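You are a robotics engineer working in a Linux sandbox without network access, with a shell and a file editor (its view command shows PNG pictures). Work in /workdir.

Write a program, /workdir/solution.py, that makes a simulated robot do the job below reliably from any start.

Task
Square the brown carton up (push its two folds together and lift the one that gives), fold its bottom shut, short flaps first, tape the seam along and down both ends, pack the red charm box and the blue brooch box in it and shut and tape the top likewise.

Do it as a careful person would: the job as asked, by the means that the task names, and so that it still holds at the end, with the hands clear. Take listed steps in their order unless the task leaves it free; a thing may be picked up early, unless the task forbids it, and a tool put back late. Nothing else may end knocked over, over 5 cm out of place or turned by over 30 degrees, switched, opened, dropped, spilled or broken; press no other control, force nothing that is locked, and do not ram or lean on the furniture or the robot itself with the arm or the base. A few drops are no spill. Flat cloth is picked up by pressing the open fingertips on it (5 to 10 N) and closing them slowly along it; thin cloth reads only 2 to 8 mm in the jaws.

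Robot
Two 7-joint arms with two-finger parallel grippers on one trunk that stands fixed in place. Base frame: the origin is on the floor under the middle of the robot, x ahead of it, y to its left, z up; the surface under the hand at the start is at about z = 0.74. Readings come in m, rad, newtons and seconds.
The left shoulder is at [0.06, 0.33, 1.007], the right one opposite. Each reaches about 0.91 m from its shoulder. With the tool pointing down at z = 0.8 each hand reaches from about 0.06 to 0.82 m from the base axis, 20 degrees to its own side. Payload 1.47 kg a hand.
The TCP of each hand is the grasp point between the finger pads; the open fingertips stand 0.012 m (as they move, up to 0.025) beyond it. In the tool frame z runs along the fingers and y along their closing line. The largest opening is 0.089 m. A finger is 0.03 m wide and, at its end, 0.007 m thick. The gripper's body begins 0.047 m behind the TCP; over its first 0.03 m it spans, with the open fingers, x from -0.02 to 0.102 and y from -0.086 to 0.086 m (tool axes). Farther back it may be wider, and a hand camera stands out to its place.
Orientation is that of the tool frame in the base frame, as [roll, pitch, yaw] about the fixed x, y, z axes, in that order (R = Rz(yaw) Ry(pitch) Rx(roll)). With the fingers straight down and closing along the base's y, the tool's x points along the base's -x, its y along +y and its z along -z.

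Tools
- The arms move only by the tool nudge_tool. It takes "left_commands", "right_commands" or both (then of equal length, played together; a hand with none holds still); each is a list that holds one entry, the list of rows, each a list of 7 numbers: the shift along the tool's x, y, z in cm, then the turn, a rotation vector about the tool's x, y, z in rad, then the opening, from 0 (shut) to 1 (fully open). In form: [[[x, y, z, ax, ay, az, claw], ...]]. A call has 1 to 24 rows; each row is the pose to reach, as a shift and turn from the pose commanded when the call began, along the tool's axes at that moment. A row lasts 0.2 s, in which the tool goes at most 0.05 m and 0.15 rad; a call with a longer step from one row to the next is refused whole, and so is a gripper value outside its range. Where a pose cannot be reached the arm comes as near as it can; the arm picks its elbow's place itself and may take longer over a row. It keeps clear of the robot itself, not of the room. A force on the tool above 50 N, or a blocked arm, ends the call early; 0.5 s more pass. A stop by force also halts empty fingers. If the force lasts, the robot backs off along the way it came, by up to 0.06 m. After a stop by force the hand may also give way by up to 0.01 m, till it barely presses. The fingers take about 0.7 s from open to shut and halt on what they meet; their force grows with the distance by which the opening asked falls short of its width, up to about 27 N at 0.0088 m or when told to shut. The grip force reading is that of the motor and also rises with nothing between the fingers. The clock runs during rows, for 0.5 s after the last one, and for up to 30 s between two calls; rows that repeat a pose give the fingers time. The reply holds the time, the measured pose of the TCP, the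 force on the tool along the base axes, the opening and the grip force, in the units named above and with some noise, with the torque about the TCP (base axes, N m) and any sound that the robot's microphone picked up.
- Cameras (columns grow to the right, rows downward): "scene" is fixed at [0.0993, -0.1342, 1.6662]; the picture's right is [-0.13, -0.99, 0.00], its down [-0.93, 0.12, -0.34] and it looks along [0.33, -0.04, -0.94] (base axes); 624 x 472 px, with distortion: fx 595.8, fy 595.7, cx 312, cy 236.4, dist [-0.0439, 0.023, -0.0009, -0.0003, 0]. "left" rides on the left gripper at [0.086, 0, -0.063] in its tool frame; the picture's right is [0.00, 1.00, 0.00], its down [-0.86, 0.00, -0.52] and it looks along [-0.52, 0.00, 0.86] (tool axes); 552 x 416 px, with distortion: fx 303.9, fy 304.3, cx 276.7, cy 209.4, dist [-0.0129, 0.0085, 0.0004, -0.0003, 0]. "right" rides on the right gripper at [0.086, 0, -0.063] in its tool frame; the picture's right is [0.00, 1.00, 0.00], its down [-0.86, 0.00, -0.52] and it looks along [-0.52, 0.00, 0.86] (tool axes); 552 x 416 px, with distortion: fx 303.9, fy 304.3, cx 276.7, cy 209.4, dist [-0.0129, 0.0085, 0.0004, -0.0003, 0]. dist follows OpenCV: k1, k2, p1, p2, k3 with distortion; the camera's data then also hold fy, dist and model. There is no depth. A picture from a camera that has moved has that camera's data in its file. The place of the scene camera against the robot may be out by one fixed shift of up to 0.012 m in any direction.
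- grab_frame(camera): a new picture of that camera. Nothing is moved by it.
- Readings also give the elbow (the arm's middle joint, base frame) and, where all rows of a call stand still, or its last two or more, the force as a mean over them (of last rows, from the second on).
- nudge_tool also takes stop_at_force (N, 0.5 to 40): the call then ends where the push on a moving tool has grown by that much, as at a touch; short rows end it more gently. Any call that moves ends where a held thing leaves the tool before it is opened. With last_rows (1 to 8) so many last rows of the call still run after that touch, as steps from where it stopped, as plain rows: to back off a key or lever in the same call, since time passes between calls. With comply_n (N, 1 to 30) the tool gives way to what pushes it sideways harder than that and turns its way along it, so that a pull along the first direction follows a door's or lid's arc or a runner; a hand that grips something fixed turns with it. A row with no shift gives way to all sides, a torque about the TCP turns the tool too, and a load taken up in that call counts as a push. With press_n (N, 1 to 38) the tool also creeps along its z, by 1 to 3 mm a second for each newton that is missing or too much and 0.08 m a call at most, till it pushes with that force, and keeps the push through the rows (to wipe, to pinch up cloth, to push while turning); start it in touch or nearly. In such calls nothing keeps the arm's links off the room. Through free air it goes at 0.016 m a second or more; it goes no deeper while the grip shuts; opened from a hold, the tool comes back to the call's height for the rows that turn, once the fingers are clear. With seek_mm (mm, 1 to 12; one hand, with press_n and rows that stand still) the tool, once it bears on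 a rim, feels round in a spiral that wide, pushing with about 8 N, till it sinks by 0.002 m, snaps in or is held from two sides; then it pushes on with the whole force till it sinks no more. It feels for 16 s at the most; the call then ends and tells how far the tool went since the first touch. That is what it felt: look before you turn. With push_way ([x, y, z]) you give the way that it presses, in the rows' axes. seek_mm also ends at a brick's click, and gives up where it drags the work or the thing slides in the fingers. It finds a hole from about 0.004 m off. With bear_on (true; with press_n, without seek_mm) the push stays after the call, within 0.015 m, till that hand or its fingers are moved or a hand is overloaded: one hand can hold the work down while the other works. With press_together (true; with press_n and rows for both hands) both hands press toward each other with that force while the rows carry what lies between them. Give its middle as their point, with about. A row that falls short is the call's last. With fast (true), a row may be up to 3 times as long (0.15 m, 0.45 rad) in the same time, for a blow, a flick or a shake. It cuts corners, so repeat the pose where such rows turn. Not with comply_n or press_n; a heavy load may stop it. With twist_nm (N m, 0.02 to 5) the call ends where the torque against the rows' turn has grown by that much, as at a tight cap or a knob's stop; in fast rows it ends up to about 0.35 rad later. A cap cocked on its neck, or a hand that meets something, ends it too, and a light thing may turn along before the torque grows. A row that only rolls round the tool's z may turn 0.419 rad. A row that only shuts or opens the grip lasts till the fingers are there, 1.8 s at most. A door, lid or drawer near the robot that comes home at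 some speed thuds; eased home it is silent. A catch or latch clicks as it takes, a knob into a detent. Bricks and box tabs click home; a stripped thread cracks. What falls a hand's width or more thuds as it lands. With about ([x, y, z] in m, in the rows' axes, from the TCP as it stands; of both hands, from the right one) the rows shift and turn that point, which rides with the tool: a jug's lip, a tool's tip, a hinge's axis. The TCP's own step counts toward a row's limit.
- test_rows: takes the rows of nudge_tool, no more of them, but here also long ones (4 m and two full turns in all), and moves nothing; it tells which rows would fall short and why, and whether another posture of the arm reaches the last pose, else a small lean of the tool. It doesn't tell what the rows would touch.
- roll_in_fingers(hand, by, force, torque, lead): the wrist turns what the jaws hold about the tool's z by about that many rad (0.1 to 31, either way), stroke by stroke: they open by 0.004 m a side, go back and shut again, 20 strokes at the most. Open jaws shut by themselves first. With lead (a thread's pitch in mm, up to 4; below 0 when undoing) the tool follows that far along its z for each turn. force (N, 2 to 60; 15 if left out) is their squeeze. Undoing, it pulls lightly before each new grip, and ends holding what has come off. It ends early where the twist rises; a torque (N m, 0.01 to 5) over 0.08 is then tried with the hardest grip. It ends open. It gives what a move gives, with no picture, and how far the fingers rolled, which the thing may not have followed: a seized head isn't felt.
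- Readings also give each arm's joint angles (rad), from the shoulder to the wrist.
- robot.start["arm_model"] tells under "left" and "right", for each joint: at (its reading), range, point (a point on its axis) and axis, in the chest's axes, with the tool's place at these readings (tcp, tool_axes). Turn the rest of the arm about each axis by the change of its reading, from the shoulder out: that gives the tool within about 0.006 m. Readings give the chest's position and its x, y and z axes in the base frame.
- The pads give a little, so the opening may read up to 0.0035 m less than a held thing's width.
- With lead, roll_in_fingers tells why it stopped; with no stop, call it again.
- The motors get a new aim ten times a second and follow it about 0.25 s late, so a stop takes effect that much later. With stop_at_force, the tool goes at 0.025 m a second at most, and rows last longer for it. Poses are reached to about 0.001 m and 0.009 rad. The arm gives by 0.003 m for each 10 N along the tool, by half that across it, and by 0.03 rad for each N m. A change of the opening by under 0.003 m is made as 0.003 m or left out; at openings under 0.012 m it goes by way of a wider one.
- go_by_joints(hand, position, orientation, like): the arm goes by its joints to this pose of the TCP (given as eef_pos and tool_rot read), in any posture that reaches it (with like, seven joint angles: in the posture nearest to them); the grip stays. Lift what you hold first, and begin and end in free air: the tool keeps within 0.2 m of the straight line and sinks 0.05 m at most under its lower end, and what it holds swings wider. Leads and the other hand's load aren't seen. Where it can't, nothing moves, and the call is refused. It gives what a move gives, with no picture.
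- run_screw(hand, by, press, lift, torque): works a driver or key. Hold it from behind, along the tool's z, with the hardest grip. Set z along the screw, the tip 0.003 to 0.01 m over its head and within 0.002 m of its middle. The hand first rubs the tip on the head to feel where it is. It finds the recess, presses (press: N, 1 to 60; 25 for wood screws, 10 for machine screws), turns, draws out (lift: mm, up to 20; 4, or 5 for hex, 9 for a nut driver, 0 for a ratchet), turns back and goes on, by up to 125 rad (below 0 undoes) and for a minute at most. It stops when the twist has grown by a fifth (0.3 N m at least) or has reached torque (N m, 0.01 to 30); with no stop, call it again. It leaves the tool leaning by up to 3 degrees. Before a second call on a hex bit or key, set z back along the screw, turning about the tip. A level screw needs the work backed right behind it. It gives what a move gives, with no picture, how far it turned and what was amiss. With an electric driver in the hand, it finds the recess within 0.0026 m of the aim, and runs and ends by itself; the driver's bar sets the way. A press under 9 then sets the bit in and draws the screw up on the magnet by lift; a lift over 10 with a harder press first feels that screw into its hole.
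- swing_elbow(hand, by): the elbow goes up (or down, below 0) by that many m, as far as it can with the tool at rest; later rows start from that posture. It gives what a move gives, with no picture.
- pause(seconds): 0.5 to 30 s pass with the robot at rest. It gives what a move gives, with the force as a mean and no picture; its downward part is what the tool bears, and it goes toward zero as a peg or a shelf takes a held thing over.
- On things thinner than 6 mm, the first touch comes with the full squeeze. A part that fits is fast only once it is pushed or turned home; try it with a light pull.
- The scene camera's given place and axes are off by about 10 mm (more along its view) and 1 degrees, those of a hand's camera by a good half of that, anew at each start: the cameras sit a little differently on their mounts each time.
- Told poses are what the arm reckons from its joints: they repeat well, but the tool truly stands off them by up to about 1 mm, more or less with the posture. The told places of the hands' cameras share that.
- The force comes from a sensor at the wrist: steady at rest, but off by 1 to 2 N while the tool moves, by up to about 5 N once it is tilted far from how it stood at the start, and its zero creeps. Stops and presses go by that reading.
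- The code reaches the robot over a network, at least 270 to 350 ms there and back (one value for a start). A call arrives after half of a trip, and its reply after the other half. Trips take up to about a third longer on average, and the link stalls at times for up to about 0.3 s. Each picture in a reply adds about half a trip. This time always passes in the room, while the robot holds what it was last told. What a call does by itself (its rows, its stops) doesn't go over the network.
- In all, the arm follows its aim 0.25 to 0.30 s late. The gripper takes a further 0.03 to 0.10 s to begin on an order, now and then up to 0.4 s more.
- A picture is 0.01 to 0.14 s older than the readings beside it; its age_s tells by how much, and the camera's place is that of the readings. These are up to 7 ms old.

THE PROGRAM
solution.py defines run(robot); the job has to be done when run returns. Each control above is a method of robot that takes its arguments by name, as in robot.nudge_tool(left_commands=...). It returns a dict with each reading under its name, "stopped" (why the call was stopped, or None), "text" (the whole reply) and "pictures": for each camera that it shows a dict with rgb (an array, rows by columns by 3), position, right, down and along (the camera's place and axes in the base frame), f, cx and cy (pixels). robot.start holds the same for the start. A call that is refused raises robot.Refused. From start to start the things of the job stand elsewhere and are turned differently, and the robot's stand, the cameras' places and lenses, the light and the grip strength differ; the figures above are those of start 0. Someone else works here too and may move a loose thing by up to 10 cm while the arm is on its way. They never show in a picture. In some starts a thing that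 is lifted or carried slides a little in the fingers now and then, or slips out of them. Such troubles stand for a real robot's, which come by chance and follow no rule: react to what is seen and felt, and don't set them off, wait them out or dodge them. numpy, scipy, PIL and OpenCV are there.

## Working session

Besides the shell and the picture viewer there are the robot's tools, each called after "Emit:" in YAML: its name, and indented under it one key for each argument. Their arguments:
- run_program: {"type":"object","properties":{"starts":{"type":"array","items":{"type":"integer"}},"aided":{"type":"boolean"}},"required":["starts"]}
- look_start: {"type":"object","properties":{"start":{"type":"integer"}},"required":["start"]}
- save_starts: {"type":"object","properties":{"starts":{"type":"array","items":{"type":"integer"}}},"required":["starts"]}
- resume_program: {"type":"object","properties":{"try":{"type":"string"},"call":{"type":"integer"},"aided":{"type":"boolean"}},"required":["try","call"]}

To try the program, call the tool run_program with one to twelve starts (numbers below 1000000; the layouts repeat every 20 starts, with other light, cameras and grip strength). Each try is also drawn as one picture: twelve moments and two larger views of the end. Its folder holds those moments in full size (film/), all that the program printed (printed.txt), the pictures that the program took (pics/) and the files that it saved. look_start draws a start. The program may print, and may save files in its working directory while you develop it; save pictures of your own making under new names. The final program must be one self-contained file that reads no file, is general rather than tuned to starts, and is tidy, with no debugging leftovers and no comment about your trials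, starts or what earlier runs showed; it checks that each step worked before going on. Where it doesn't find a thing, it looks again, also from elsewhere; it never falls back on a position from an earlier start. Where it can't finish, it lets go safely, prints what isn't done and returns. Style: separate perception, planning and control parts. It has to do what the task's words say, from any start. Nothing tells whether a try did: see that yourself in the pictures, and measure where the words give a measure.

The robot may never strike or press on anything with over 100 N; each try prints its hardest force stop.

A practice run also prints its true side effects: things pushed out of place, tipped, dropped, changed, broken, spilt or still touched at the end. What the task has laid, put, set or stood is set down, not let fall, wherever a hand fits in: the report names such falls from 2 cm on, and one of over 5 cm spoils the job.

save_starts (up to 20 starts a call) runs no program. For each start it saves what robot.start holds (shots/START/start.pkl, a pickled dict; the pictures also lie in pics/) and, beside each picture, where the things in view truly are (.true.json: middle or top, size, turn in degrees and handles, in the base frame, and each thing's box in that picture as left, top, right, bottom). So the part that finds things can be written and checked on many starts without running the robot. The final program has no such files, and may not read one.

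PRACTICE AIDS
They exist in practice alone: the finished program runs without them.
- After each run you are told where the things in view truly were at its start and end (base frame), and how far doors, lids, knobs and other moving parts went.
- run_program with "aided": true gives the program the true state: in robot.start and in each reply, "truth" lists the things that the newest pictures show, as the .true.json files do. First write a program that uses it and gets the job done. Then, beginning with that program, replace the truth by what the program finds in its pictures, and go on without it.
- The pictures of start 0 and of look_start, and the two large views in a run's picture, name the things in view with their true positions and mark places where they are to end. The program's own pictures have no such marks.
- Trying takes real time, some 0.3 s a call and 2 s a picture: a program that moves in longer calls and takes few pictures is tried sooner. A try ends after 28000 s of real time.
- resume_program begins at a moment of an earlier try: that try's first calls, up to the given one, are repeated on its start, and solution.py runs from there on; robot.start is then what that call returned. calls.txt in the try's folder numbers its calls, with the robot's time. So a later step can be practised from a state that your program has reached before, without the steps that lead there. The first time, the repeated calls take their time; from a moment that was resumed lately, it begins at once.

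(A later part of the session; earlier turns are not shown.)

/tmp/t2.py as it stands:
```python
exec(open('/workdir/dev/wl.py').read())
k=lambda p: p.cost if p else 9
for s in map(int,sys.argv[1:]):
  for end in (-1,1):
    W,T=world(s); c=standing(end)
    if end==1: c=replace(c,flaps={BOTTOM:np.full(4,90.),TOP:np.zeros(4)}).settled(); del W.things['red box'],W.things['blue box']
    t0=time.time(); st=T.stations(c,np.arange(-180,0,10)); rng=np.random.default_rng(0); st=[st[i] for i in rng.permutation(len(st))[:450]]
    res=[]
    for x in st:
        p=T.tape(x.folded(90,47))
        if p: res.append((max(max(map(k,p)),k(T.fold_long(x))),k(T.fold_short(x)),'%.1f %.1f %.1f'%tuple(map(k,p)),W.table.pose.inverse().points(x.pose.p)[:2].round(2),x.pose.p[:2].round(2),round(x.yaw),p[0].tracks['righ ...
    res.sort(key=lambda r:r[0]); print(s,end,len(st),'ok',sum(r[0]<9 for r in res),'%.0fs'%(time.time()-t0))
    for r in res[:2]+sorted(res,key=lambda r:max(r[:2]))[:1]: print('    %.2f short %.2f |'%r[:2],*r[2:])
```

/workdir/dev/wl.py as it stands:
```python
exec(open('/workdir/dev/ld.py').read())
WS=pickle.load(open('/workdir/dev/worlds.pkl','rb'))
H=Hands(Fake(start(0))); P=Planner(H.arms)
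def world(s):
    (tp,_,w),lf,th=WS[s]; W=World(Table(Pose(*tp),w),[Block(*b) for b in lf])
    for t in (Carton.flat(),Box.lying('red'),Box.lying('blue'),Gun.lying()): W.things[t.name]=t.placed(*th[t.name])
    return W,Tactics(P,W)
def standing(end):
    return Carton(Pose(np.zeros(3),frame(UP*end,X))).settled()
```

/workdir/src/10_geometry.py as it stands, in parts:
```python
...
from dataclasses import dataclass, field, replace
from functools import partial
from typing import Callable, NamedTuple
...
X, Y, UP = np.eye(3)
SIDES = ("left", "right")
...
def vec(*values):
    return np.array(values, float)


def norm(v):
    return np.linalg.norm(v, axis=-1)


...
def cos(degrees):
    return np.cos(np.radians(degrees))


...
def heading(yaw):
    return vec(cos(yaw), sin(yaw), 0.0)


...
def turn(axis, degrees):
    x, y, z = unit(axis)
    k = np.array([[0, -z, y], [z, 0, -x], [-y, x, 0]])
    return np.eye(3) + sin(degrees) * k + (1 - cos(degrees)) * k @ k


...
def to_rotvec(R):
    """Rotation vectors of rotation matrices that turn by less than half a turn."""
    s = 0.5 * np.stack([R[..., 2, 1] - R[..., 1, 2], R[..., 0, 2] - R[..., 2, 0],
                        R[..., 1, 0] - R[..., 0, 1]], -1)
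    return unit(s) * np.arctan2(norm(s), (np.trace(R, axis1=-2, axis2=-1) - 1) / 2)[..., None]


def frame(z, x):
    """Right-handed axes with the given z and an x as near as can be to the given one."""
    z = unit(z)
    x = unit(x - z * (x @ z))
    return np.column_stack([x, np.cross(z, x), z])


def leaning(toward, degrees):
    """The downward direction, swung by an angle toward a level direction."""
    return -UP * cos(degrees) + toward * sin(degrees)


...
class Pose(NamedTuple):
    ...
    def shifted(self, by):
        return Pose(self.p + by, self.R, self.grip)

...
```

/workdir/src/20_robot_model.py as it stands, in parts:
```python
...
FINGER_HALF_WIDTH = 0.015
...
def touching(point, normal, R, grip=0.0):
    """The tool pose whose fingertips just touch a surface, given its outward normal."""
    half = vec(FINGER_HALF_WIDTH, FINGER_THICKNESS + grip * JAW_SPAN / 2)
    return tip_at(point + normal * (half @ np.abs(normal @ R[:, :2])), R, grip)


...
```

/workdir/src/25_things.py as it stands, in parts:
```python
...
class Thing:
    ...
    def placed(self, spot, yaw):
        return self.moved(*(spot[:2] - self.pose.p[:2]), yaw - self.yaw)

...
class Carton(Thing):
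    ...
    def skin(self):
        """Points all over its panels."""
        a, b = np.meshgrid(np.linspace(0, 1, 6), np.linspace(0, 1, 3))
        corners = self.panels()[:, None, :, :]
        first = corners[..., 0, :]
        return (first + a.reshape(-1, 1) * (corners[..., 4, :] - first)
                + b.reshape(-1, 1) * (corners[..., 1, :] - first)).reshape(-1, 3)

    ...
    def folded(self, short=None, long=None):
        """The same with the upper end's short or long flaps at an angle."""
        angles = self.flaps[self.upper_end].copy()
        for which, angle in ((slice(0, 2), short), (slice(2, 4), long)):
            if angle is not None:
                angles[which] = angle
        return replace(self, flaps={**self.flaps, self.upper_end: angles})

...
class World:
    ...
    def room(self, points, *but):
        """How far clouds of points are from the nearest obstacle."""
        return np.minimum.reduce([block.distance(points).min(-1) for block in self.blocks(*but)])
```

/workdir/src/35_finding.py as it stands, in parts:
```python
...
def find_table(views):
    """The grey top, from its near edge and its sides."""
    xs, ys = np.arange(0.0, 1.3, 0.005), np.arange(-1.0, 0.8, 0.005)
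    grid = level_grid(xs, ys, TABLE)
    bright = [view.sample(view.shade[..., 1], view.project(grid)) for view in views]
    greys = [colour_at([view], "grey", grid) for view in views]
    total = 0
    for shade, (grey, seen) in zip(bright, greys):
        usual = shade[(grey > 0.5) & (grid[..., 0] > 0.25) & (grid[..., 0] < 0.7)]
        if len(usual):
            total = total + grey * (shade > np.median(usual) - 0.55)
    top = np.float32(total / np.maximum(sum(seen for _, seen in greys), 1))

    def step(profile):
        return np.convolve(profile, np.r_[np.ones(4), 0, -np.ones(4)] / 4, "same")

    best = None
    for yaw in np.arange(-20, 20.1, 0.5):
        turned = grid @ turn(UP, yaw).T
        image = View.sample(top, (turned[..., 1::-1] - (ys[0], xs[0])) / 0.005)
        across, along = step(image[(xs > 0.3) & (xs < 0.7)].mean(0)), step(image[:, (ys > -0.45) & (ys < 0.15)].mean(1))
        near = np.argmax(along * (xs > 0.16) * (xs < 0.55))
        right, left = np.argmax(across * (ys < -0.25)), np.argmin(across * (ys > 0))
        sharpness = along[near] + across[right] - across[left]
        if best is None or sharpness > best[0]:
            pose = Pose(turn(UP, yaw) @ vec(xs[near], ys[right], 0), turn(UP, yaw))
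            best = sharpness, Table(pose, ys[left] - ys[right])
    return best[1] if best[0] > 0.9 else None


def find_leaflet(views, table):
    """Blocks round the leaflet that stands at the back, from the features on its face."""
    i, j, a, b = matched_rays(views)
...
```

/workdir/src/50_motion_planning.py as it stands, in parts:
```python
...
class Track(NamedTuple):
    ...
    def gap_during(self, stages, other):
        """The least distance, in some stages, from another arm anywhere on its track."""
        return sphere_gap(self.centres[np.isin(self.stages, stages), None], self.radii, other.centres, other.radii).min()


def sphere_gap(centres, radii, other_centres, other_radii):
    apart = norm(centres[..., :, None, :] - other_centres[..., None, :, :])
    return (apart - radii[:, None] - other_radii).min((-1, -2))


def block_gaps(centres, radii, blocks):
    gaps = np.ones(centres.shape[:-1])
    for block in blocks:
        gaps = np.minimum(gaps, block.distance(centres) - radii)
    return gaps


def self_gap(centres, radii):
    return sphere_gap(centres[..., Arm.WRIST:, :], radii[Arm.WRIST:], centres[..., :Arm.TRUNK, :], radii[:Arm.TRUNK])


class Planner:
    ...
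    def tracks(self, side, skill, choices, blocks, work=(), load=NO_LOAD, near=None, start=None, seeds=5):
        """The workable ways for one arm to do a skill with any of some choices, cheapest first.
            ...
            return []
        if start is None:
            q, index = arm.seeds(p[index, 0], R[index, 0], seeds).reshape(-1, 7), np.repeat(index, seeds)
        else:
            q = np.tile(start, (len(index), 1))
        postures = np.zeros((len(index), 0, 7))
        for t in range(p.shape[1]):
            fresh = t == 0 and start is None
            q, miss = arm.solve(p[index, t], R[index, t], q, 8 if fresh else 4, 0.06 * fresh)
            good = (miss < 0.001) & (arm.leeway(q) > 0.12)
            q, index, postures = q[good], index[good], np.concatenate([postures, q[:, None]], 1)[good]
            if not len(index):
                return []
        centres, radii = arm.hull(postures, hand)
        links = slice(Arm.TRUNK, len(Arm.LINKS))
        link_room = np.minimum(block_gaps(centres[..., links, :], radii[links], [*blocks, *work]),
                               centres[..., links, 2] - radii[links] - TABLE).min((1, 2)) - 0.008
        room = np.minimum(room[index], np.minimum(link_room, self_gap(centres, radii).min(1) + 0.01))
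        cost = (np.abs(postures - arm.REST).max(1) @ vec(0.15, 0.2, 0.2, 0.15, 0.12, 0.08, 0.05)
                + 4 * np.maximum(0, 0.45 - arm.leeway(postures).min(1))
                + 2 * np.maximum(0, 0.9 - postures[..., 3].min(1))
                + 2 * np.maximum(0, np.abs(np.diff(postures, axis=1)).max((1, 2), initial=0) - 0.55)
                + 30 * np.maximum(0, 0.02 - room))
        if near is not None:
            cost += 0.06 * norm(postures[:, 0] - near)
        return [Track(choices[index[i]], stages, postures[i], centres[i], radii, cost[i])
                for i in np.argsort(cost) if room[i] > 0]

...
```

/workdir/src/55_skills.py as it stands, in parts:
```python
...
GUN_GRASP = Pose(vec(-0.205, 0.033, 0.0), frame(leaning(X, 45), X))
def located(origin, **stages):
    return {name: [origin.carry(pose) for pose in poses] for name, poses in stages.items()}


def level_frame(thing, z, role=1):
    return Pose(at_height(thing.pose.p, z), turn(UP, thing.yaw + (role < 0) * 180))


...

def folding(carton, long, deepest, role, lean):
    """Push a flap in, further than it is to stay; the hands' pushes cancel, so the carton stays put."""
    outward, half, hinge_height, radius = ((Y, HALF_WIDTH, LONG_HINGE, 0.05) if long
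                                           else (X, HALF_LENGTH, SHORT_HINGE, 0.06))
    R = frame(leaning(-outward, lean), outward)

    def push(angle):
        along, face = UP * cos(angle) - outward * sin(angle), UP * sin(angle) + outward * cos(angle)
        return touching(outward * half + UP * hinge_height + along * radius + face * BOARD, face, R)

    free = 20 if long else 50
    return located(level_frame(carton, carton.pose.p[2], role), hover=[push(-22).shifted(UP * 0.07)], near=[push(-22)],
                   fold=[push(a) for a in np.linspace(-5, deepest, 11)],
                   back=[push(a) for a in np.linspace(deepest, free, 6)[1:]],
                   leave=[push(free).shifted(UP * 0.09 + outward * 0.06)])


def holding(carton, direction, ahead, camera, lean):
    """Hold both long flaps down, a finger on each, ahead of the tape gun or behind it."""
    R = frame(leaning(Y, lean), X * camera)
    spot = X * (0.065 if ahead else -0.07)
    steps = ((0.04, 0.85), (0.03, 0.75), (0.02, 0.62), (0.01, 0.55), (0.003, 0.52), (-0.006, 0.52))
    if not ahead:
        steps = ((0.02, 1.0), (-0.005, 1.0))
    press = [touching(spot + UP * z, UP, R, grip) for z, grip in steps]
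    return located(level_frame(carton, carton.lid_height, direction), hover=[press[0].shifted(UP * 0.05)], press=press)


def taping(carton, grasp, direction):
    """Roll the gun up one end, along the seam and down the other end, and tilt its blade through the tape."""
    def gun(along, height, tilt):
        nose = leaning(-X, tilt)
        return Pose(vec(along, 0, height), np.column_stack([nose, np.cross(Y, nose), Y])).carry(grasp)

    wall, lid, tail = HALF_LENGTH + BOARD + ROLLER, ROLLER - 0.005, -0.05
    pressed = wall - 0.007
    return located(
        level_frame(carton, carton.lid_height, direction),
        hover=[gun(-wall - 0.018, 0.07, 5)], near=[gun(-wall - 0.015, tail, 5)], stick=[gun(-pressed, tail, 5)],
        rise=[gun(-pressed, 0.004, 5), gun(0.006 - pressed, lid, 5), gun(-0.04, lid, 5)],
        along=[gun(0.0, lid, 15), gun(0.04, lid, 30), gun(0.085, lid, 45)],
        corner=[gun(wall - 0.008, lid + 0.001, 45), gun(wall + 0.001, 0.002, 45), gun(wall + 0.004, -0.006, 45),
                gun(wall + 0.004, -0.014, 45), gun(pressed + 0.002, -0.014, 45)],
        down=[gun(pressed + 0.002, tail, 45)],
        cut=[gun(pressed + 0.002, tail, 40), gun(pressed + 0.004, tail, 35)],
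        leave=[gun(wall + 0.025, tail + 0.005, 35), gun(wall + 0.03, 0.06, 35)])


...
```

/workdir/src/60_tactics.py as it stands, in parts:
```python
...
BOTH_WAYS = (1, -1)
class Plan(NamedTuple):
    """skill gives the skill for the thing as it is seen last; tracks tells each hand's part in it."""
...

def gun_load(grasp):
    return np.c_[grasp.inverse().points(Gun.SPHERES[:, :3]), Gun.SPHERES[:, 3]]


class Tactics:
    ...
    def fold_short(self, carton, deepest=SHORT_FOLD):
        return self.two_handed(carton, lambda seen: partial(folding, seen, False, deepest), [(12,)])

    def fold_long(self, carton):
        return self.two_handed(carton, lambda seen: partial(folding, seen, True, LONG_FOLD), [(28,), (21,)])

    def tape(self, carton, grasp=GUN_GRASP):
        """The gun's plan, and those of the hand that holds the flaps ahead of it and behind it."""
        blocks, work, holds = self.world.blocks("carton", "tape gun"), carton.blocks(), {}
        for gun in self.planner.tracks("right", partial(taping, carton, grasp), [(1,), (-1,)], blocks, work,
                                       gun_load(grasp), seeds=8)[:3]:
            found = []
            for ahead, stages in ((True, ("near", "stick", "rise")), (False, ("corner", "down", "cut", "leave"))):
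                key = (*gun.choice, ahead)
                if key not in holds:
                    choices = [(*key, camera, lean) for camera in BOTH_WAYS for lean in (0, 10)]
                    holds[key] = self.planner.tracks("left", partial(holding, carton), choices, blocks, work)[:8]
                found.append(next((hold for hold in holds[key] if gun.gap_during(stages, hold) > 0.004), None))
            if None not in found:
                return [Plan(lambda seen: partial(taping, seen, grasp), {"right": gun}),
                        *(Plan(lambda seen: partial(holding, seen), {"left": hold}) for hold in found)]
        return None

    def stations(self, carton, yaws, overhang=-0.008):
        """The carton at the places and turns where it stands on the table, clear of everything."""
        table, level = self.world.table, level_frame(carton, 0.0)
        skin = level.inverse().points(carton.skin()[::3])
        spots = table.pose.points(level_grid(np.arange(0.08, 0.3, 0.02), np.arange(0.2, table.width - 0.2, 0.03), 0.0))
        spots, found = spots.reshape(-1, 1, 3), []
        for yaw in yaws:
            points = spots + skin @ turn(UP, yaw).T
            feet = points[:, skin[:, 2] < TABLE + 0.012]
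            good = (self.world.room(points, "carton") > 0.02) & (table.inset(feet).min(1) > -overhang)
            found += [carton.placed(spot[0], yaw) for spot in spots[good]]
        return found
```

```bash
cd /workdir; python3 - <<'E'
f='src/55_skills.py'; s=open(f).read()
a=s.index("def holding"); b=s.index("def taping")
s=s[:a]+'''def shutting(carton, direction, camera, lean):
    """Press both long flaps shut ahead of the tape gun, a finger on each."""
    R = frame(leaning(-X, lean), X * camera)
    steps = ((0.04, 0.85), (0.03, 0.75), (0.02, 0.62), (0.01, 0.55), (0.003, 0.52), (-0.006, 0.52))
    press = [touching(vec(0.065, 0, z), UP, R, grip) for z, grip in steps]
    return located(level_frame(carton, carton.lid_height, direction), hover=[press[0].shifted(UP * 0.05)], press=press)


def steadying(carton, direction, camera, lean, toward):
    """Press on the taped part of the lid, behind the tape gun, so that the carton does not slide."""
    touch = touching(X * -0.06, UP, frame(leaning(heading(toward), lean), heading(toward) * camera))
    return located(level_frame(carton, carton.lid_height, direction),
                   hover=[touch.shifted(UP * 0.07)], press=[touch.shifted(-UP * 0.003)])


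'''+s[b:]
open(f,'w').write(s)
f='src/60_tactics.py'; s=open(f).read()
a=s.index("    def tape("); b=s.index("    def stations")
s=s[:a]+'''    def tape(self, carton, grasp=GUN_GRASP):
        """The gun's plan, and those of the hand that holds the carton ahead of the gun and behind it."""
        blocks, work = self.world.blocks("carton", "tape gun"), carton.blocks()
        helps = ((shutting, ("near", "stick", "rise"), list(itertools.product(BOTH_WAYS, (0, 15)))),
                 (steadying, ("corner", "down", "cut", "leave"), list(itertools.product(BOTH_WAYS, (15, 38), (0, 45, 90)))))

        @cache
        def holds(index, direction):
            skill, _, variants = helps[index]
            return self.planner.tracks("left", partial(skill, carton), [(direction, *v) for v in variants], blocks, work)

        for gun in self.planner.tracks("right", partial(taping, carton, grasp), [(1,), (-1,)], blocks, work,
                                       gun_load(grasp), seeds=10)[:3]:
            plans = [Plan(lambda seen: partial(taping, seen, grasp), {"right": gun})]
            for index, (skill, stages, _) in enumerate(helps):
                hold = next((t for t in holds(index, *gun.choice)[:40] if gun.gap_during(stages, t) > 0.006), None)
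                plans += [Plan(partial(partial, skill), {"left": hold})] if hold else []
            if len(plans) == 3:
                return plans
        return None

'''+s[b:]
open(f,'w').write(s)
f='src/10_geometry.py'; s=open(f).read()
s=s.replace("import partial","import cache, partial")
open(f,'w').write(s)
E
(python3 /tmp/t2.py 0 1 7 > /tmp/o1 & python3 /tmp/t2.py 14 2 17 > /tmp/o2; wait); cat /tmp/o1 /tmp/o2
```

```text
0 -1 450 ok 4 32s
    2.02 short 9.00 | 2.0 0.5 0.2 [0.16 0.5 ] [ 0.36 -0.15] -150 (1,)
    2.06 short 9.00 | 2.1 0.5 0.3 [0.2  0.47] [ 0.39 -0.18] -160 (1,)
    2.02 short 9.00 | 2.0 0.5 0.2 [0.16 0.5 ] [ 0.36 -0.15] -150 (1,)
0 1 450 ok 13 41s
    0.63 short 9.00 | 0.6 0.6 0.3 [0.14 0.5 ] [ 0.34 -0.15] -130 (1,)
    0.77 short 9.00 | 0.7 0.5 0.3 [0.16 0.53] [ 0.36 -0.12] -130 (1,)
    0.63 short 9.00 | 0.6 0.6 0.3 [0.14 0.5 ] [ 0.34 -0.15] -130 (1,)
1 -1 450 ok 7 13s
    1.69 short 9.00 | 1.7 0.3 0.6 [0.14 0.5 ] [ 0.54 -0.12] -20 (-1,)
    1.93 short 9.00 | 1.9 0.3 0.5 [0.18 0.56] [ 0.57 -0.06] -10 (-1,)
    1.69 short 9.00 | 1.7 0.3 0.6 [0.14 0.5 ] [ 0.54 -0.12] -20 (-1,)
1 1 450 ok 18 16s
    1.25 short 9.00 | 1.1 0.3 1.3 [0.22 0.56] [ 0.61 -0.05] -20 (-1,)
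    1.55 short 9.00 | 1.5 0.4 1.1 [0.2  0.53] [ 0.59 -0.08] -20 (-1,)
    1.25 short 9.00 | 1.1 0.3 1.3 [0.22 0.56] [ 0.61 -0.05] -20 (-1,)
7 -1 450 ok 24 25s
    1.40 short 9.00 | 1.4 0.3 0.7 [0.18 0.44] [ 0.51 -0.11] -30 (-1,)
    1.45 short 9.00 | 1.4 0.3 0.5 [0.18 0.47] [ 0.51 -0.08] -20 (-1,)
    1.40 short 9.00 | 1.4 0.3 0.7 [0.18 0.44] [ 0.51 -0.11] -30 (-1,)
7 1 450 ok 26 27s
    1.47 short 9.00 | 1.5 0.5 0.3 [0.14 0.41] [ 0.48 -0.14] -150 (1,)
    1.61 short 9.00 | 1.6 0.6 0.4 [0.16 0.35] [ 0.5 -0.2] -160 (1,)
    1.47 short 9.00 | 1.5 0.5 0.3 [0.14 0.41] [ 0.48 -0.14] -150 (1,)
14 -1 450 ok 66 36s
    1.07 short 9.00 | 1.1 0.3 0.5 [0.24 0.41] [ 0.55 -0.05] -20 (-1,)
    1.07 short 9.00 | 1.1 0.3 0.3 [0.22 0.53] [0.52 0.07] -10 (-1,)
    1.07 short 9.00 | 1.1 0.3 0.5 [0.24 0.41] [ 0.55 -0.05] -20 (-1,)
14 1 450 ok 44 29s
    1.36 short 9.00 | 1.4 0.5 0.3 [0.14 0.29] [ 0.45 -0.17] -150 (1,)
    1.44 short 9.00 | 1.4 0.5 0.4 [0.18 0.29] [ 0.49 -0.17] -150 (1,)
    1.36 short 9.00 | 1.4 0.5 0.3 [0.14 0.29] [ 0.45 -0.17] -150 (1,)
2 -1 450 ok 23 38s
    1.41 short 9.00 | 1.3 0.5 0.3 [0.22 0.47] [ 0.43 -0.14] -150 (1,)
    1.45 short 9.00 | 1.4 0.5 0.3 [0.24 0.44] [ 0.45 -0.17] -150 (1,)
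    1.41 short 9.00 | 1.3 0.5 0.3 [0.22 0.47] [ 0.43 -0.14] -150 (1,)
2 1 450 ok 20 37s
    1.15 short 9.00 | 1.1 0.5 0.4 [0.26 0.44] [ 0.47 -0.18] -150 (1,)
    1.26 short 9.00 | 1.0 0.3 0.2 [0.18 0.56] [ 0.4  -0.05] -130 (1,)
    1.15 short 9.00 | 1.1 0.5 0.4 [0.26 0.44] [ 0.47 -0.18] -150 (1,)
17 -1 450 ok 52 31s
    1.01 short 9.00 | 1.0 0.3 0.5 [0.24 0.5 ] [ 0.56 -0.01] -20 (-1,)
    1.03 short 9.00 | 1.0 0.3 0.5 [0.24 0.47] [ 0.56 -0.04] -20 (-1,)
    1.01 short 9.00 | 1.0 0.3 0.5 [0.24 0.5 ] [ 0.56 -0.01] -20 (-1,)
17 1 450 ok 42 31s
    0.97 short 9.00 | 1.0 0.3 0.3 [0.2  0.56] [0.53 0.05] -10 (-1,)
    1.28 short 9.00 | 1.3 0.3 0.3 [0.18 0.56] [0.51 0.05] -10 (-1,)
    0.97 short 9.00 | 1.0 0.3 0.3 [0.2  0.56] [0.53 0.05] -10 (-1,)
```

```bash
cd /workdir; cat > /tmp/t.py <<'E'
exec(open('/workdir/dev/wl.py').read())
for s,xy,yaw in ((1,(0.61,-0.08),154),(1,(0.59,-0.08),154),(1,(0.63,-0.2),146),(2,(0.35,-0.16),-130),(0,(0.35,-0.18),-140),(0,(0.42,-0.1),125),(2,(0.42,-0.05),115)):
    W,T=world(s); c=standing(-1).placed(vec(*xy),yaw).folded(90,47); bl=W.blocks('carton','tape gun')
    g=P.tracks('right',partial(taping,c,GUN_GRASP),[(1,)],bl,c.blocks(),gun_load(GUN_GRASP),seeds=10)
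    if not g: print(s,'nogun'); continue
    g=g[0]; print(s,xy,yaw,'gun %.2f'%g.cost)
    for sk,st,va in ((shutting, ("near", "stick", "rise"), list(itertools.product(BOTH_WAYS, (0, 15)))),(steadying, ("corner", "down", "cut", "leave"), list(itertools.product(BOTH_WAYS, (0,15, 38,50), (0, 45, 90,135))))):
        tr=P.tracks('left',partial(sk,c),[(1,*v) for v in va],bl,c.blocks()); r=[]
        for t in tr:
            a=g.centres[np.isin(g.stages,st)]; d=norm(a[:,None,:,None]-t.centres[None,:,None])-g.radii[:,None]-t.radii
            r.append((round(d.min(),3),t.choice,round(t.cost,2),[int(i) for i in np.unravel_index(d.argmin(),d.shape)]))
        r.sort(reverse=True); print('   ',len(tr),[(float(a),b,float(c),d) for a,b,c,d in r[:1]+[x for x in r if x[1]!=r[0][1]][:1]])
E
python3 /tmp/t.py
```

```text
1 (0.61, -0.08) 154 gun 0.84
    17 [(0.039, (1, 1, 15), 1.78, [4, 0, 26, 18]), (0.016, (1, 1, 0), 1.6, [4, 5, 25, 15])]
    20 [(0.014, (1, 1, 50, 135), 0.55, [9, 1, 35, 14]), (0.007, (1, -1, 50, 135), 0.56, [9, 1, 36, 14])]
1 (0.59, -0.08) 154 gun 0.93
    17 [(0.039, (1, 1, 15), 1.64, [4, 0, 26, 18]), (0.016, (1, 1, 0), 1.49, [4, 5, 25, 15])]
    30 [(0.019, (1, 1, 15, 135), 0.97, [9, 1, 37, 14]), (0.017, (1, -1, 15, 135), 1.06, [9, 1, 44, 9])]
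1 (0.63, -0.2) 146 gun 0.98
    7 [(0.039, (1, 1, 15), 1.78, [4, 0, 26, 18]), (0.008, (1, -1, 15), 0.62, [4, 6, 39, 19])]
    10 [(0.026, (1, 1, 50, 135), 0.82, [7, 1, 36, 24]), (0.022, (1, -1, 50, 135), 0.85, [9, 1, 35, 14])]
2 (0.35, -0.16) -130 gun 0.65
    16 [(-0.028, (1, 1, 0), 0.56, [0, 0, 10, 15]), (-0.028, (1, -1, 0), 0.6, [0, 0, 10, 15])]
    154 [(0.121, (1, 1, 50, 0), 0.53, [7, 0, 36, 31]), (0.121, (1, -1, 50, 0), 0.46, [7, 0, 36, 29])]
0 (0.35, -0.18) -140 gun 0.70
    14 [(-0.015, (1, 1, 0), 0.56, [0, 0, 10, 15]), (-0.023, (1, 1, 15), 0.66, [1, 0, 9, 15])]
    138 [(0.121, (1, 1, 50, 0), 0.56, [7, 0, 36, 31]), (0.121, (1, -1, 50, 0), 0.52, [7, 0, 36, 32])]
0 nogun
2 (0.42, -0.05) 115 gun 2.02
    20 [(0.039, (1, 1, 15), 0.55, [4, 0, 26, 18]), (0.016, (1, 1, 0), 1.34, [4, 5, 25, 15])]
    118 [(-0.023, (1, 1, 50, 135), 0.6, [9, 0, 44, 10]), (-0.033, (1, -1, 50, 135), 0.52, [9, 0, 44, 10])]
```

```bash
cd /workdir; python3 - <<'E'
f='src/60_tactics.py'; s=open(f).read()
s=s.replace("(15, 38), (0, 45, 90))","(20, 45), (0, 70, 135))")
a=s.index("        for gun in self.planner.tracks"); b=s.index("    def stations")
s=s[:a]+'''        best = None
        for gun in self.planner.tracks("right", partial(taping, carton, grasp), [(1,), (-1,)], blocks, work,
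                                       gun_load(grasp), seeds=24)[:14]:
            if best and gun.cost > worst(best) - 0.15:
                break
            plans = [Plan(lambda seen: partial(taping, seen, grasp), {"right": gun})]
            for index, (skill, stages, _) in enumerate(helps):
                hold = next((t for t in holds(index, *gun.choice)[:40] if gun.gap_during(stages, t) > 0.006), None)
                if hold is None:
                    break
                plans.append(Plan(partial(partial, skill), {"left": hold}))
            if len(plans) == 3 and worst(plans) < worst(best):
                best = plans
        return best

'''+s[b:]
s=s.replace('''def gun_load''','''def worst(plans):
    return max(plan.cost for plan in plans) if plans and None not in plans else np.inf


def gun_load''')
open(f,'w').write(s)
f='src/50_motion_planning.py'; s=open(f).read()
s=s.replace("0.06 * fresh)","0.1 * fresh * (np.arange(len(q)) % 2)[:, None])")
s=s.replace("q, 8 if fresh else 4, 0.1","q, 8 if fresh else 4,\n                                0.1")
s=s.replace('''    apart = norm(centres[..., :, None, :] - other_centres[..., None, :, :])
    return''','''    squares = (centres ** 2).sum(-1)[..., :, None] + (other_centres ** 2).sum(-1)[..., None, :]
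    apart = np.sqrt(np.maximum(squares - 2 * centres @ other_centres.swapaxes(-1, -2), 0))
    return''')
open(f,'w').write(s)
E
export OMP_NUM_THREADS=1 OPENBLAS_NUM_THREADS=1; (python3 /tmp/t2.py 0 1 7 > /tmp/o1 & python3 /tmp/t2.py 14 2 17 > /tmp/o2; wait); cat /tmp/o1 /tmp/o2
```

```text
0 -1 450 ok 4 29s
    1.99 short 9.00 | 2.0 0.5 0.3 [0.16 0.5 ] [ 0.36 -0.15] -150 (1,)
    2.05 short 9.00 | 2.1 0.5 0.4 [0.2  0.47] [ 0.39 -0.18] -160 (1,)
    1.99 short 9.00 | 2.0 0.5 0.3 [0.16 0.5 ] [ 0.36 -0.15] -150 (1,)
0 1 450 ok 14 28s
    0.63 short 9.00 | 0.6 0.5 0.3 [0.14 0.5 ] [ 0.34 -0.15] -130 (1,)
    0.83 short 9.00 | 0.7 0.5 0.3 [0.16 0.53] [ 0.36 -0.12] -130 (1,)
    0.63 short 9.00 | 0.6 0.5 0.3 [0.14 0.5 ] [ 0.34 -0.15] -130 (1,)
1 -1 450 ok 11 10s
    1.18 short 9.00 | 1.2 0.3 0.5 [0.18 0.5 ] [ 0.58 -0.12] -20 (-1,)
    1.40 short 9.00 | 1.4 0.3 0.4 [0.14 0.5 ] [ 0.54 -0.12] -30 (-1,)
    1.18 short 9.00 | 1.2 0.3 0.5 [0.18 0.5 ] [ 0.58 -0.12] -20 (-1,)
1 1 450 ok 26 11s
    1.03 short 9.00 | 1.0 0.3 0.4 [0.22 0.56] [ 0.61 -0.05] -20 (-1,)
    1.18 short 9.00 | 1.2 0.3 0.4 [0.24 0.59] [ 0.63 -0.02] -20 (-1,)
    1.03 short 9.00 | 1.0 0.3 0.4 [0.22 0.56] [ 0.61 -0.05] -20 (-1,)
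7 -1 450 ok 24 21s
    1.34 short 9.00 | 1.3 0.3 0.4 [0.16 0.44] [ 0.49 -0.11] -30 (-1,)
    1.38 short 9.00 | 1.4 0.2 0.4 [0.18 0.44] [ 0.51 -0.11] -30 (-1,)
    1.34 short 9.00 | 1.3 0.3 0.4 [0.16 0.44] [ 0.49 -0.11] -30 (-1,)
7 1 450 ok 31 29s
    1.44 short 9.00 | 1.4 0.5 0.4 [0.14 0.41] [ 0.48 -0.14] -150 (1,)
    1.61 short 9.00 | 1.6 0.6 0.4 [0.16 0.35] [ 0.5 -0.2] -160 (1,)
    1.44 short 9.00 | 1.4 0.5 0.4 [0.14 0.41] [ 0.48 -0.14] -150 (1,)
14 -1 450 ok 67 38s
    0.95 short 9.00 | 0.9 0.2 0.3 [0.22 0.47] [0.52 0.01] -10 (-1,)
    1.03 short 9.00 | 1.0 0.3 0.2 [0.18 0.5 ] [0.48 0.04] -10 (-1,)
    0.95 short 9.00 | 0.9 0.2 0.3 [0.22 0.47] [0.52 0.01] -10 (-1,)
14 1 450 ok 46 35s
    1.25 short 9.00 | 1.2 0.3 0.3 [0.22 0.53] [0.52 0.07] -10 (-1,)
    1.44 short 9.00 | 1.4 0.5 0.4 [0.18 0.29] [ 0.49 -0.17] -150 (1,)
    1.25 short 9.00 | 1.2 0.3 0.3 [0.22 0.53] [0.52 0.07] -10 (-1,)
2 -1 450 ok 25 43s
    1.43 short 9.00 | 1.4 0.5 0.4 [0.24 0.44] [ 0.45 -0.17] -150 (1,)
    1.54 short 9.00 | 1.5 0.9 0.4 [0.26 0.41] [ 0.47 -0.2 ] -160 (1,)
    1.43 short 9.00 | 1.4 0.5 0.4 [0.24 0.44] [ 0.45 -0.17] -150 (1,)
2 1 450 ok 22 37s
    1.29 short 9.00 | 1.1 0.5 0.4 [0.26 0.44] [ 0.47 -0.18] -150 (1,)
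    1.38 short 9.00 | 1.0 0.3 0.3 [0.18 0.56] [ 0.4  -0.05] -130 (1,)
    1.29 short 9.00 | 1.1 0.5 0.4 [0.26 0.44] [ 0.47 -0.18] -150 (1,)
17 -1 450 ok 59 21s
    1.01 short 9.00 | 1.0 0.2 0.3 [0.24 0.5 ] [ 0.56 -0.01] -20 (-1,)
    1.04 short 9.00 | 1.0 0.3 0.4 [0.24 0.47] [ 0.56 -0.04] -20 (-1,)
    1.01 short 9.00 | 1.0 0.2 0.3 [0.24 0.5 ] [ 0.56 -0.01] -20 (-1,)
17 1 450 ok 45 16s
    0.97 short 9.00 | 1.0 0.3 0.3 [0.2  0.56] [0.53 0.05] -10 (-1,)
    1.27 short 9.00 | 1.3 0.3 0.2 [0.2  0.59] [0.53 0.08] -10 (-1,)
    0.97 short 9.00 | 1.0 0.3 0.3 [0.2  0.56] [0.53 0.05] -10 (-1,)
```

```bash
cd /workdir; cat > /tmp/t.py <<'E'
exec(open('/workdir/dev/wl.py').read())
arm=H.arms['right']
for s,xy,yaw in ((0,(0.36,-0.15),-150),(0,(0.39,-0.18),-160),(0,(0.39,-0.18),-145),(0,(0.37,-0.12),-138),(0,(0.36,-0.1),-130),(6,(0.424,-0.151),-147),(2,(0.45,-0.17),-150),(2,(0.42,-0.1),-140),(2,(0.40,-0.05),-130)):
    W,T=world(s); c=standing(-1).placed(vec(*xy),yaw).folded(90,47); bl=W.blocks('carton','tape gun')
    G=P.tracks('right',partial(taping,c,GUN_GRASP),[(1,)],bl,c.blocks(),gun_load(GUN_GRASP),seeds=30)
    L=P.tracks('left',partial(shutting,c),[(1,a,b) for a in (1,-1) for b in (0,-8,15)],bl,c.blocks(),seeds=10)
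    print(s,xy,yaw,len(G),len(L),'long',(lambda p:p and round(p.cost,2))(T.fold_long(c)),'room %.3f'%W.room(c.skin(),'carton'))
    for t in G[:1]+G[len(G)//2:][:1]:
        g=block_gaps(t.centres,t.radii,bl)[:,5:]; lee=np.minimum(t.q-arm.limits[:,0],arm.limits[:,1]-t.q)
        gp=[t.gap_during(("near", "stick", "rise"),l) for l in L]
        print('   %.2f lee %.2f j%d k%d'%(t.cost,lee.min(),lee.min(0).argmin(),lee.min(1).argmin()),'dq %.2f'%np.abs(np.diff(t.q,axis=0)).max(),'room %.3f self %.3f'%(g.min(),self_gap(t.centres,t.radii).min()),'gap %.3f'%max(gp),L[int(np.argmax(gp))].choice,t.q[1].round(1),t.q[-3].round(1))
E
python3 /tmp/t.py
```

```text
0 (0.36, -0.15) -150 21 60 long 1.26 room 0.013
   1.91 lee 0.28 j3 k14 dq 0.41 room 0.057 self -0.003 gap 0.009 (1, 1, 0) [0.1 0.1 0.1 1.7 0.7 1.5 1.1] [-0.2 -1.3 -0.4  2.8  0.5  1.9  0.6]
   2.04 lee 0.29 j3 k14 dq 0.38 room 0.020 self -0.009 gap 0.013 (1, 1, 0) [-0.1  0.1  0.4  1.7  0.7  1.5  1.1] [-0.4 -1.2 -0.3  2.8  0.6  2.   0.4]
0 (0.39, -0.18) -160 19 56 long 0.76 room 0.037
   2.24 lee 0.20 j3 k14 dq 0.51 room 0.049 self -0.001 gap 0.014 (1, 1, 0) [ 0.2  0.1 -0.1  1.7  0.8  1.5  1.1] [-0.2 -1.4 -0.5  2.9  0.5  1.7  0.8]
   2.36 lee 0.21 j3 k14 dq 0.46 room 0.019 self -0.008 gap 0.016 (1, 1, 0) [-0.   0.1  0.1  1.7  0.8  1.5  1.1] [-0.3 -1.4 -0.4  2.8  0.6  1.8  0.7]
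0 (0.39, -0.18) -145 26 57 long None room 0.048
   0.72 lee 0.48 j3 k14 dq 0.43 room 0.043 self 0.032 gap -0.006 (1, 1, 0) [-0.2  0.3  0.4  1.6  0.6  1.6  1.1] [-0.5 -0.8 -0.2  2.6  0.5  2.   0.1]
   0.74 lee 0.46 j3 k14 dq 0.43 room 0.071 self 0.043 gap -0.013 (1, 1, -8) [0.1 0.3 0.  1.6 0.7 1.7 1. ] [-0.2 -0.9 -0.5  2.6  0.5  1.8  0.3]
0 (0.37, -0.12) -138 24 60 long 1.4 room 0.000
   0.79 lee 0.43 j3 k14 dq 0.43 room 0.058 self 0.030 gap 0.002 (1, 1, 0) [-0.   0.3  0.4  1.5  0.6  1.6  1.1] [-0.4 -0.8 -0.2  2.6  0.6  1.9  0.2]
   0.97 lee 0.40 j3 k14 dq 0.44 room 0.080 self 0.041 gap -0.013 (1, 1, -8) [ 0.3  0.3 -0.   1.5  0.7  1.6  1. ] [ 0.  -1.  -0.5  2.7  0.5  1.8  0.4]
0 (0.36, -0.1) -130 25 60 long 0.71 room 0.000
   0.68 lee 0.52 j3 k14 dq 0.47 room 0.081 self 0.050 gap -0.009 (1, 1, 0) [0.1 0.3 0.3 1.5 0.6 1.6 1.1] [-0.3 -0.7 -0.2  2.6  0.6  1.9  0.1]
   0.76 lee 0.49 j3 k14 dq 0.47 room 0.084 self 0.058 gap -0.013 (1, 1, -8) [ 0.4  0.3 -0.   1.5  0.7  1.7  1. ] [ 0.1 -0.8 -0.5  2.6  0.5  1.8  0.3]
6 (0.424, -0.151) -147 26 60 long None room 0.099
   0.95 lee 0.41 j3 k14 dq 0.51 room 0.040 self 0.047 gap 0.008 (1, 1, 0) [-0.1  0.4  0.3  1.4  0.6  1.6  1.2] [-0.5 -0.8 -0.2  2.6  0.7  1.9  0.2]
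   1.07 lee 0.39 j3 k14 dq 0.51 room 0.100 self 0.062 gap -0.008 (1, 1, 0) [0.2 0.4 0.  1.4 0.7 1.6 1.1] [-0.1 -0.9 -0.4  2.7  0.6  1.7  0.4]
2 (0.45, -0.17) -150 23 60 long 1.6 room 0.041
   1.48 lee 0.44 j3 k14 dq 0.63 room 0.032 self 0.060 gap 0.009 (1, 1, 0) [-0.1  0.5  0.4  1.3  0.6  1.6  1.2] [-0.5 -0.7 -0.1  2.6  0.7  1.8  0.2]
   1.63 lee 0.41 j3 k14 dq 0.64 room 0.064 self 0.077 gap -0.010 (1, 1, 0) [ 0.1  0.5 -0.   1.3  0.7  1.7  1.1] [-0.1 -0.8 -0.4  2.6  0.6  1.7  0.4]
2 (0.42, -0.1) -140 23 60 long 1.86 room 0.030
   1.82 lee 0.44 j3 k14 dq 0.70 room 0.044 self 0.059 gap 0.015 (1, 1, 0) [0.  0.5 0.4 1.3 0.6 1.6 1.2] [-0.4 -0.7 -0.   2.6  0.7  1.9  0.2]
   2.00 lee 0.41 j3 k14 dq 0.71 room 0.084 self 0.078 gap -0.007 (1, 1, 0) [0.3 0.5 0.  1.2 0.7 1.7 1.1] [-0.  -0.8 -0.3  2.6  0.6  1.7  0.4]
2 (0.4, -0.05) -130 0 58 long 1.27 room 0.015
```

```bash
cd /workdir; python3 - <<'E'
f='src/50_motion_planning.py'; s=open(f).read()
s=s.replace("+ 2 * np.maximum(0, np.abs(np.diff(postures, axis=1)).max((1, 2), initial=0) - 0.55)","+ 0.5 * np.maximum(0, haste.max(1, initial=0) - 1.5)")
s=s.replace("        cost = (np.abs(postures","""        travel = 0.05 + 4 * norm(np.diff(p, axis=1)) + norm(to_rotvec(R[:, 1:] @ R[:, :-1].swapaxes(-1, -2)))
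        haste = np.abs(np.diff(postures, axis=1)).max(2) / travel[index]
        cost = (np.abs(postures""")
open(f,'w').write(s)
f='src/55_skills.py'; s=open(f).read()
a=s.index("def shutting"); b=s.index("def steadying")
s=s[:a]+'''def shutting(carton, direction, camera, lean, twist):
    """Press both long flaps shut ahead of the tape gun, a finger on each."""
    R = frame(leaning(heading(twist), lean), heading(twist) * camera)
    spot = X * 0.065 + heading(twist) * FINGER_HALF_WIDTH * np.sign(lean)
    steps = ((0.04, 0.85), (0.03, 0.75), (0.02, 0.62), (0.01, 0.55), (0.003, 0.52), (-0.006, 0.52))
    press = [touching(spot + UP * z, UP, R, min(1.0, grip / cos(twist) + abs(twist) / 250)) for z, grip in steps]
    return located(level_frame(carton, carton.lid_height, direction), hover=[press[0].shifted(UP * 0.05)], press=press)


'''+s[b:]
open(f,'w').write(s)
f='src/60_tactics.py'; s=open(f).read()
s=s.replace("list(itertools.product(BOTH_WAYS, (0, 15)))","[(camera, *way) for camera in BOTH_WAYS for way in ((0, 0), (-15, 0), (15, 25), (-15, -25))]")
open(f,'w').write(s)
E
cat > /tmp/t.py <<'E'
exec(open('/workdir/dev/wl.py').read())
for s,xy,yaw in ((0,(0.39,-0.18),-145),(0,(0.37,-0.12),-138),(0,(0.36,-0.15),-130),(6,(0.424,-0.151),-147),(2,(0.45,-0.17),-150),(2,(0.42,-0.1),-140)):
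    W,T=world(s); c=standing(-1).placed(vec(*xy),yaw).folded(90,47); bl=W.blocks('carton','tape gun')
    p=T.tape(c); print(s,xy,yaw,p and [(round(q.cost,2),list(q.tracks.values())[0].choice) for q in p])
    for side in SIDES:
      for role in (1,-1):
        tr=P.tracks(side,partial(folding,c,True,102),[(role,28),(role,21)],bl,c.blocks(),seeds=10); arm=H.arms[side]
        if tr:
            t=tr[0]; g=block_gaps(t.centres,t.radii,bl)[:,5:]; lee=np.minimum(t.q-arm.limits[:,0],arm.limits[:,1]-t.q)
            print('    ',side,t.choice,'%.2f lee %.2f j%d k%d'%(t.cost,lee.min(),lee.min(0).argmin(),lee.min(1).argmin()),'room %.3f k%d self %.3f'%(g.min(),g.min(1).argmin(),self_gap(t.centres,t.radii).min()),t.q[1].round(1))
E
python3 /tmp/t.py
```

```text
0 (0.39, -0.18) -145 None
     right (1, 21) 0.26 lee 0.84 j3 k12 room 0.127 k10 self 0.247 [-0.  -0.1  0.   2.1  0.3  1.4  0.8]
     right (-1, 21) 0.46 lee 0.69 j3 k12 room 0.118 k18 self 0.211 [ 0.7 -0.3  0.3  2.3 -0.3  1.2 -1.1]
0 (0.37, -0.12) -138 [(np.float64(0.79), (1,)), (np.float64(0.45), (1, 1, -15, -25)), (np.float64(0.25), (1, 1, 20, 70))]
     left (-1, 28) 1.40 lee 0.28 j6 k11 room 0.130 k12 self 0.169 [ 1.2 -0.5 -0.2  2.6 -0.4  0.5 -2.7]
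     right (1, 28) 0.28 lee 0.90 j3 k12 room 0.131 k1 self 0.254 [ 0.1  0.  -0.1  2.   0.4  1.4  0.8]
     right (-1, 21) 0.46 lee 0.74 j3 k12 room 0.100 k18 self 0.216 [ 0.7 -0.2  0.4  2.3 -0.3  1.2 -1.1]
0 (0.36, -0.15) -130 None
     left (-1, 21) 0.57 lee 0.44 j6 k15 room 0.106 k12 self 0.228 [ 1.  -0.3  0.1  2.4 -0.2  0.7 -2.6]
     right (1, 21) 0.27 lee 0.86 j3 k12 room 0.125 k10 self 0.248 [ 0.  -0.   0.1  2.   0.3  1.4  0.7]
     right (-1, 21) 0.52 lee 0.58 j3 k12 room 0.086 k18 self 0.174 [ 0.6 -0.5  0.4  2.5 -0.2  1.2 -1.4]
6 (0.424, -0.151) -147 [(np.float64(0.95), (1,)), (np.float64(0.48), (1, 1, 0, 0)), (np.float64(0.31), (1, 1, 20, 70))]
     right (1, 28) 0.28 lee 1.00 j3 k12 room 0.154 k10 self 0.264 [-0.1  0.1  0.   1.9  0.4  1.4  0.8]
     right (-1, 21) 0.39 lee 0.85 j3 k12 room 0.128 k1 self 0.250 [ 0.9 -0.1  0.1  2.1 -0.4  1.3 -1.1]
2 (0.45, -0.17) -150 [(np.float64(1.32), (1,)), (np.float64(0.54), (1, 1, 0, 0)), (np.float64(0.35), (1, 1, 20, 70))]
     left (-1, 28) 1.60 lee 0.17 j6 k12 room 0.116 k7 self 0.244 [ 0.7 -0.1  0.2  2.3  0.2  0.5  2.8]
     right (1, 21) 0.26 lee 1.02 j3 k12 room 0.136 k1 self 0.269 [-0.   0.1  0.   1.9  0.3  1.4  0.9]
     right (-1, 21) 0.37 lee 0.89 j3 k12 room 0.118 k18 self 0.250 [ 0.6 -0.1  0.3  2.1 -0.3  1.3 -1.1]
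2 (0.42, -0.1) -140 [(np.float64(1.52), (1,)), (np.float64(0.41), (1, 1, 0, 0)), (np.float64(0.25), (1, 1, 20, 70))]
     left (-1, 28) 1.50 lee 0.42 j6 k12 room 0.012 k4 self 0.137 [-0.1 -0.7  0.9  2.5  0.9  0.7  2.5]
     right (1, 21) 0.29 lee 1.03 j3 k12 room 0.139 k1 self 0.271 [ 0.2  0.1 -0.   1.9  0.3  1.4  0.9]
     right (-1, 21) 0.38 lee 0.92 j3 k12 room 0.120 k1 self 0.259 [ 1.  -0.1  0.1  2.1 -0.4  1.3 -1.1]
```

```bash
cd /workdir; python3 - <<'E'
f='src/55_skills.py'; s=open(f).read()
s=s.replace("hover=[gun(-wall - 0.018, 0.07, 5)], near=[gun(-wall - 0.015, tail, 5)]","hover=[gun(-wall - 0.03, 0.0, 5)], near=[gun(-wall - 0.012, tail, 5)]")
s=s.replace("def folding(carton, long, deepest, role, lean):","def folding(carton, long, deepest, role, lean, roll):")
s=s.replace("R = frame(leaning(-outward, lean), outward)\n","R = frame(leaning(-outward, lean), outward) @ turn(UP, roll)\n")
open(f,'w').write(s)
f='src/60_tactics.py'; s=open(f).read()
s=s.replace("False, deepest), [(12,)])","False, deepest), [(12, 0)])")
s=s.replace("LONG_FOLD), [(28,), (21,)])","LONG_FOLD),\n                               itertools.product((28, 22), (0, 90, -90)))")
open(f,'w').write(s)
E
export OMP_NUM_THREADS=1 OPENBLAS_NUM_THREADS=1; sed -i 's/res\[:2\]+sorted(res,key=lambda r:max(r\[:2\]))\[:1\]/res[:3]/' /tmp/t2.py; (python3 /tmp/t2.py 0 1 19 > /tmp/o1 & python3 /tmp/t2.py 12 2 10 > /tmp/o2; wait); cat /tmp/o1 /tmp/o2
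```

```text
0 -1 450 ok 11 24s
    0.93 short 9.00 | 0.9 0.5 0.3 [0.2  0.47] [ 0.39 -0.18] -150 (1,)
    1.25 short 9.00 | 1.3 0.5 0.3 [0.2 0.5] [ 0.4  -0.15] -150 (1,)
    1.51 short 9.00 | 1.5 0.6 0.4 [0.18 0.41] [ 0.37 -0.24] -160 (1,)
0 1 450 ok 39 36s
    0.55 short 9.00 | 0.5 0.6 0.3 [0.2  0.47] [ 0.39 -0.18] -130 (1,)
    0.56 short 9.00 | 0.5 0.6 0.3 [0.18 0.47] [ 0.37 -0.18] -130 (1,)
    0.57 short 9.00 | 0.6 0.6 0.3 [0.16 0.47] [ 0.35 -0.18] -130 (1,)
1 -1 450 ok 21 13s
    1.11 short 9.00 | 1.1 0.4 0.4 [0.18 0.56] [ 0.57 -0.06] -10 (-1,)
    1.14 short 9.00 | 1.1 0.5 0.5 [0.18 0.5 ] [ 0.58 -0.12] -20 (-1,)
    1.32 short 9.00 | 1.3 0.5 0.8 [0.2 0.5] [ 0.6  -0.11] -20 (-1,)
1 1 450 ok 33 16s
    0.95 short 9.00 | 1.0 0.6 0.4 [0.22 0.56] [ 0.61 -0.05] -20 (-1,)
    1.03 short 9.00 | 1.0 0.8 0.4 [0.24 0.59] [ 0.63 -0.02] -20 (-1,)
    1.14 short 9.00 | 1.1 0.5 0.5 [0.24 0.56] [ 0.63 -0.05] -20 (-1,)
19 -1 450 ok 35 28s
    0.80 short 9.00 | 0.8 0.5 0.3 [0.18 0.47] [ 0.45 -0.17] -150 (1,)
    0.92 short 9.00 | 0.9 0.5 0.4 [0.2  0.47] [ 0.47 -0.17] -150 (1,)
    0.99 short 9.00 | 1.0 0.7 0.4 [0.2  0.41] [ 0.46 -0.23] -160 (1,)
19 1 450 ok 41 48s
    0.61 short 9.00 | 0.6 0.5 0.3 [0.14 0.5 ] [ 0.41 -0.13] -130 (1,)
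    0.75 short 9.00 | 0.7 0.5 0.3 [0.2 0.5] [ 0.47 -0.14] -140 (1,)
    0.84 short 9.00 | 0.8 0.4 0.3 [0.12 0.59] [ 0.4  -0.04] -120 (1,)
12 -1 450 ok 56 30s
    0.73 short 9.00 | 0.7 0.4 0.3 [0.14 0.44] [ 0.42 -0.12] -140 (1,)
    0.80 short 9.00 | 0.8 0.4 0.2 [0.14 0.47] [ 0.42 -0.09] -140 (1,)
    0.84 short 9.00 | 0.8 0.6 0.3 [0.14 0.38] [ 0.41 -0.18] -150 (1,)
12 1 450 ok 52 31s
    0.60 short 9.00 | 0.6 0.5 0.3 [0.14 0.38] [ 0.41 -0.18] -140 (1,)
    0.60 short 9.00 | 0.6 0.5 0.3 [0.16 0.41] [ 0.44 -0.16] -140 (1,)
    0.63 short 9.00 | 0.6 0.6 0.4 [0.2  0.35] [ 0.47 -0.22] -150 (1,)
2 -1 450 ok 40 34s
    0.68 short 9.00 | 0.7 0.4 0.3 [0.16 0.56] [ 0.38 -0.05] -130 (1,)
    0.68 short 9.00 | 0.7 0.4 0.3 [0.14 0.53] [ 0.36 -0.07] -130 (1,)
    0.75 short 9.00 | 0.7 0.5 0.3 [0.16 0.5 ] [ 0.38 -0.1 ] -130 (1,)
2 1 450 ok 51 53s
    0.56 short 9.00 | 0.6 0.6 0.3 [0.16 0.44] [ 0.37 -0.16] -130 (1,)
    0.59 short 9.00 | 0.5 0.6 0.3 [0.16 0.41] [ 0.37 -0.19] -130 (1,)
    0.61 short 9.00 | 0.6 0.6 0.3 [0.2  0.38] [ 0.4  -0.23] -140 (1,)
10 -1 450 ok 55 35s
    0.94 short 9.00 | 0.9 0.5 0.4 [0.24 0.5 ] [ 0.58 -0.07] -20 (-1,)
    1.09 short 9.00 | 1.1 0.4 0.3 [0.24 0.53] [ 0.58 -0.04] -10 (-1,)
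    1.21 short 9.00 | 1.2 0.7 0.3 [0.16 0.56] [ 0.5  -0.02] -20 (-1,)
10 1 450 ok 46 31s
    0.69 short 9.00 | 0.7 0.6 0.4 [0.14 0.35] [ 0.48 -0.23] -150 (1,)
    1.04 short 9.00 | 1.0 0.5 0.4 [0.16 0.41] [ 0.5  -0.17] -150 (1,)
    1.05 short 9.00 | 1.1 0.7 0.5 [0.14 0.32] [ 0.48 -0.26] -160 (1,)
```

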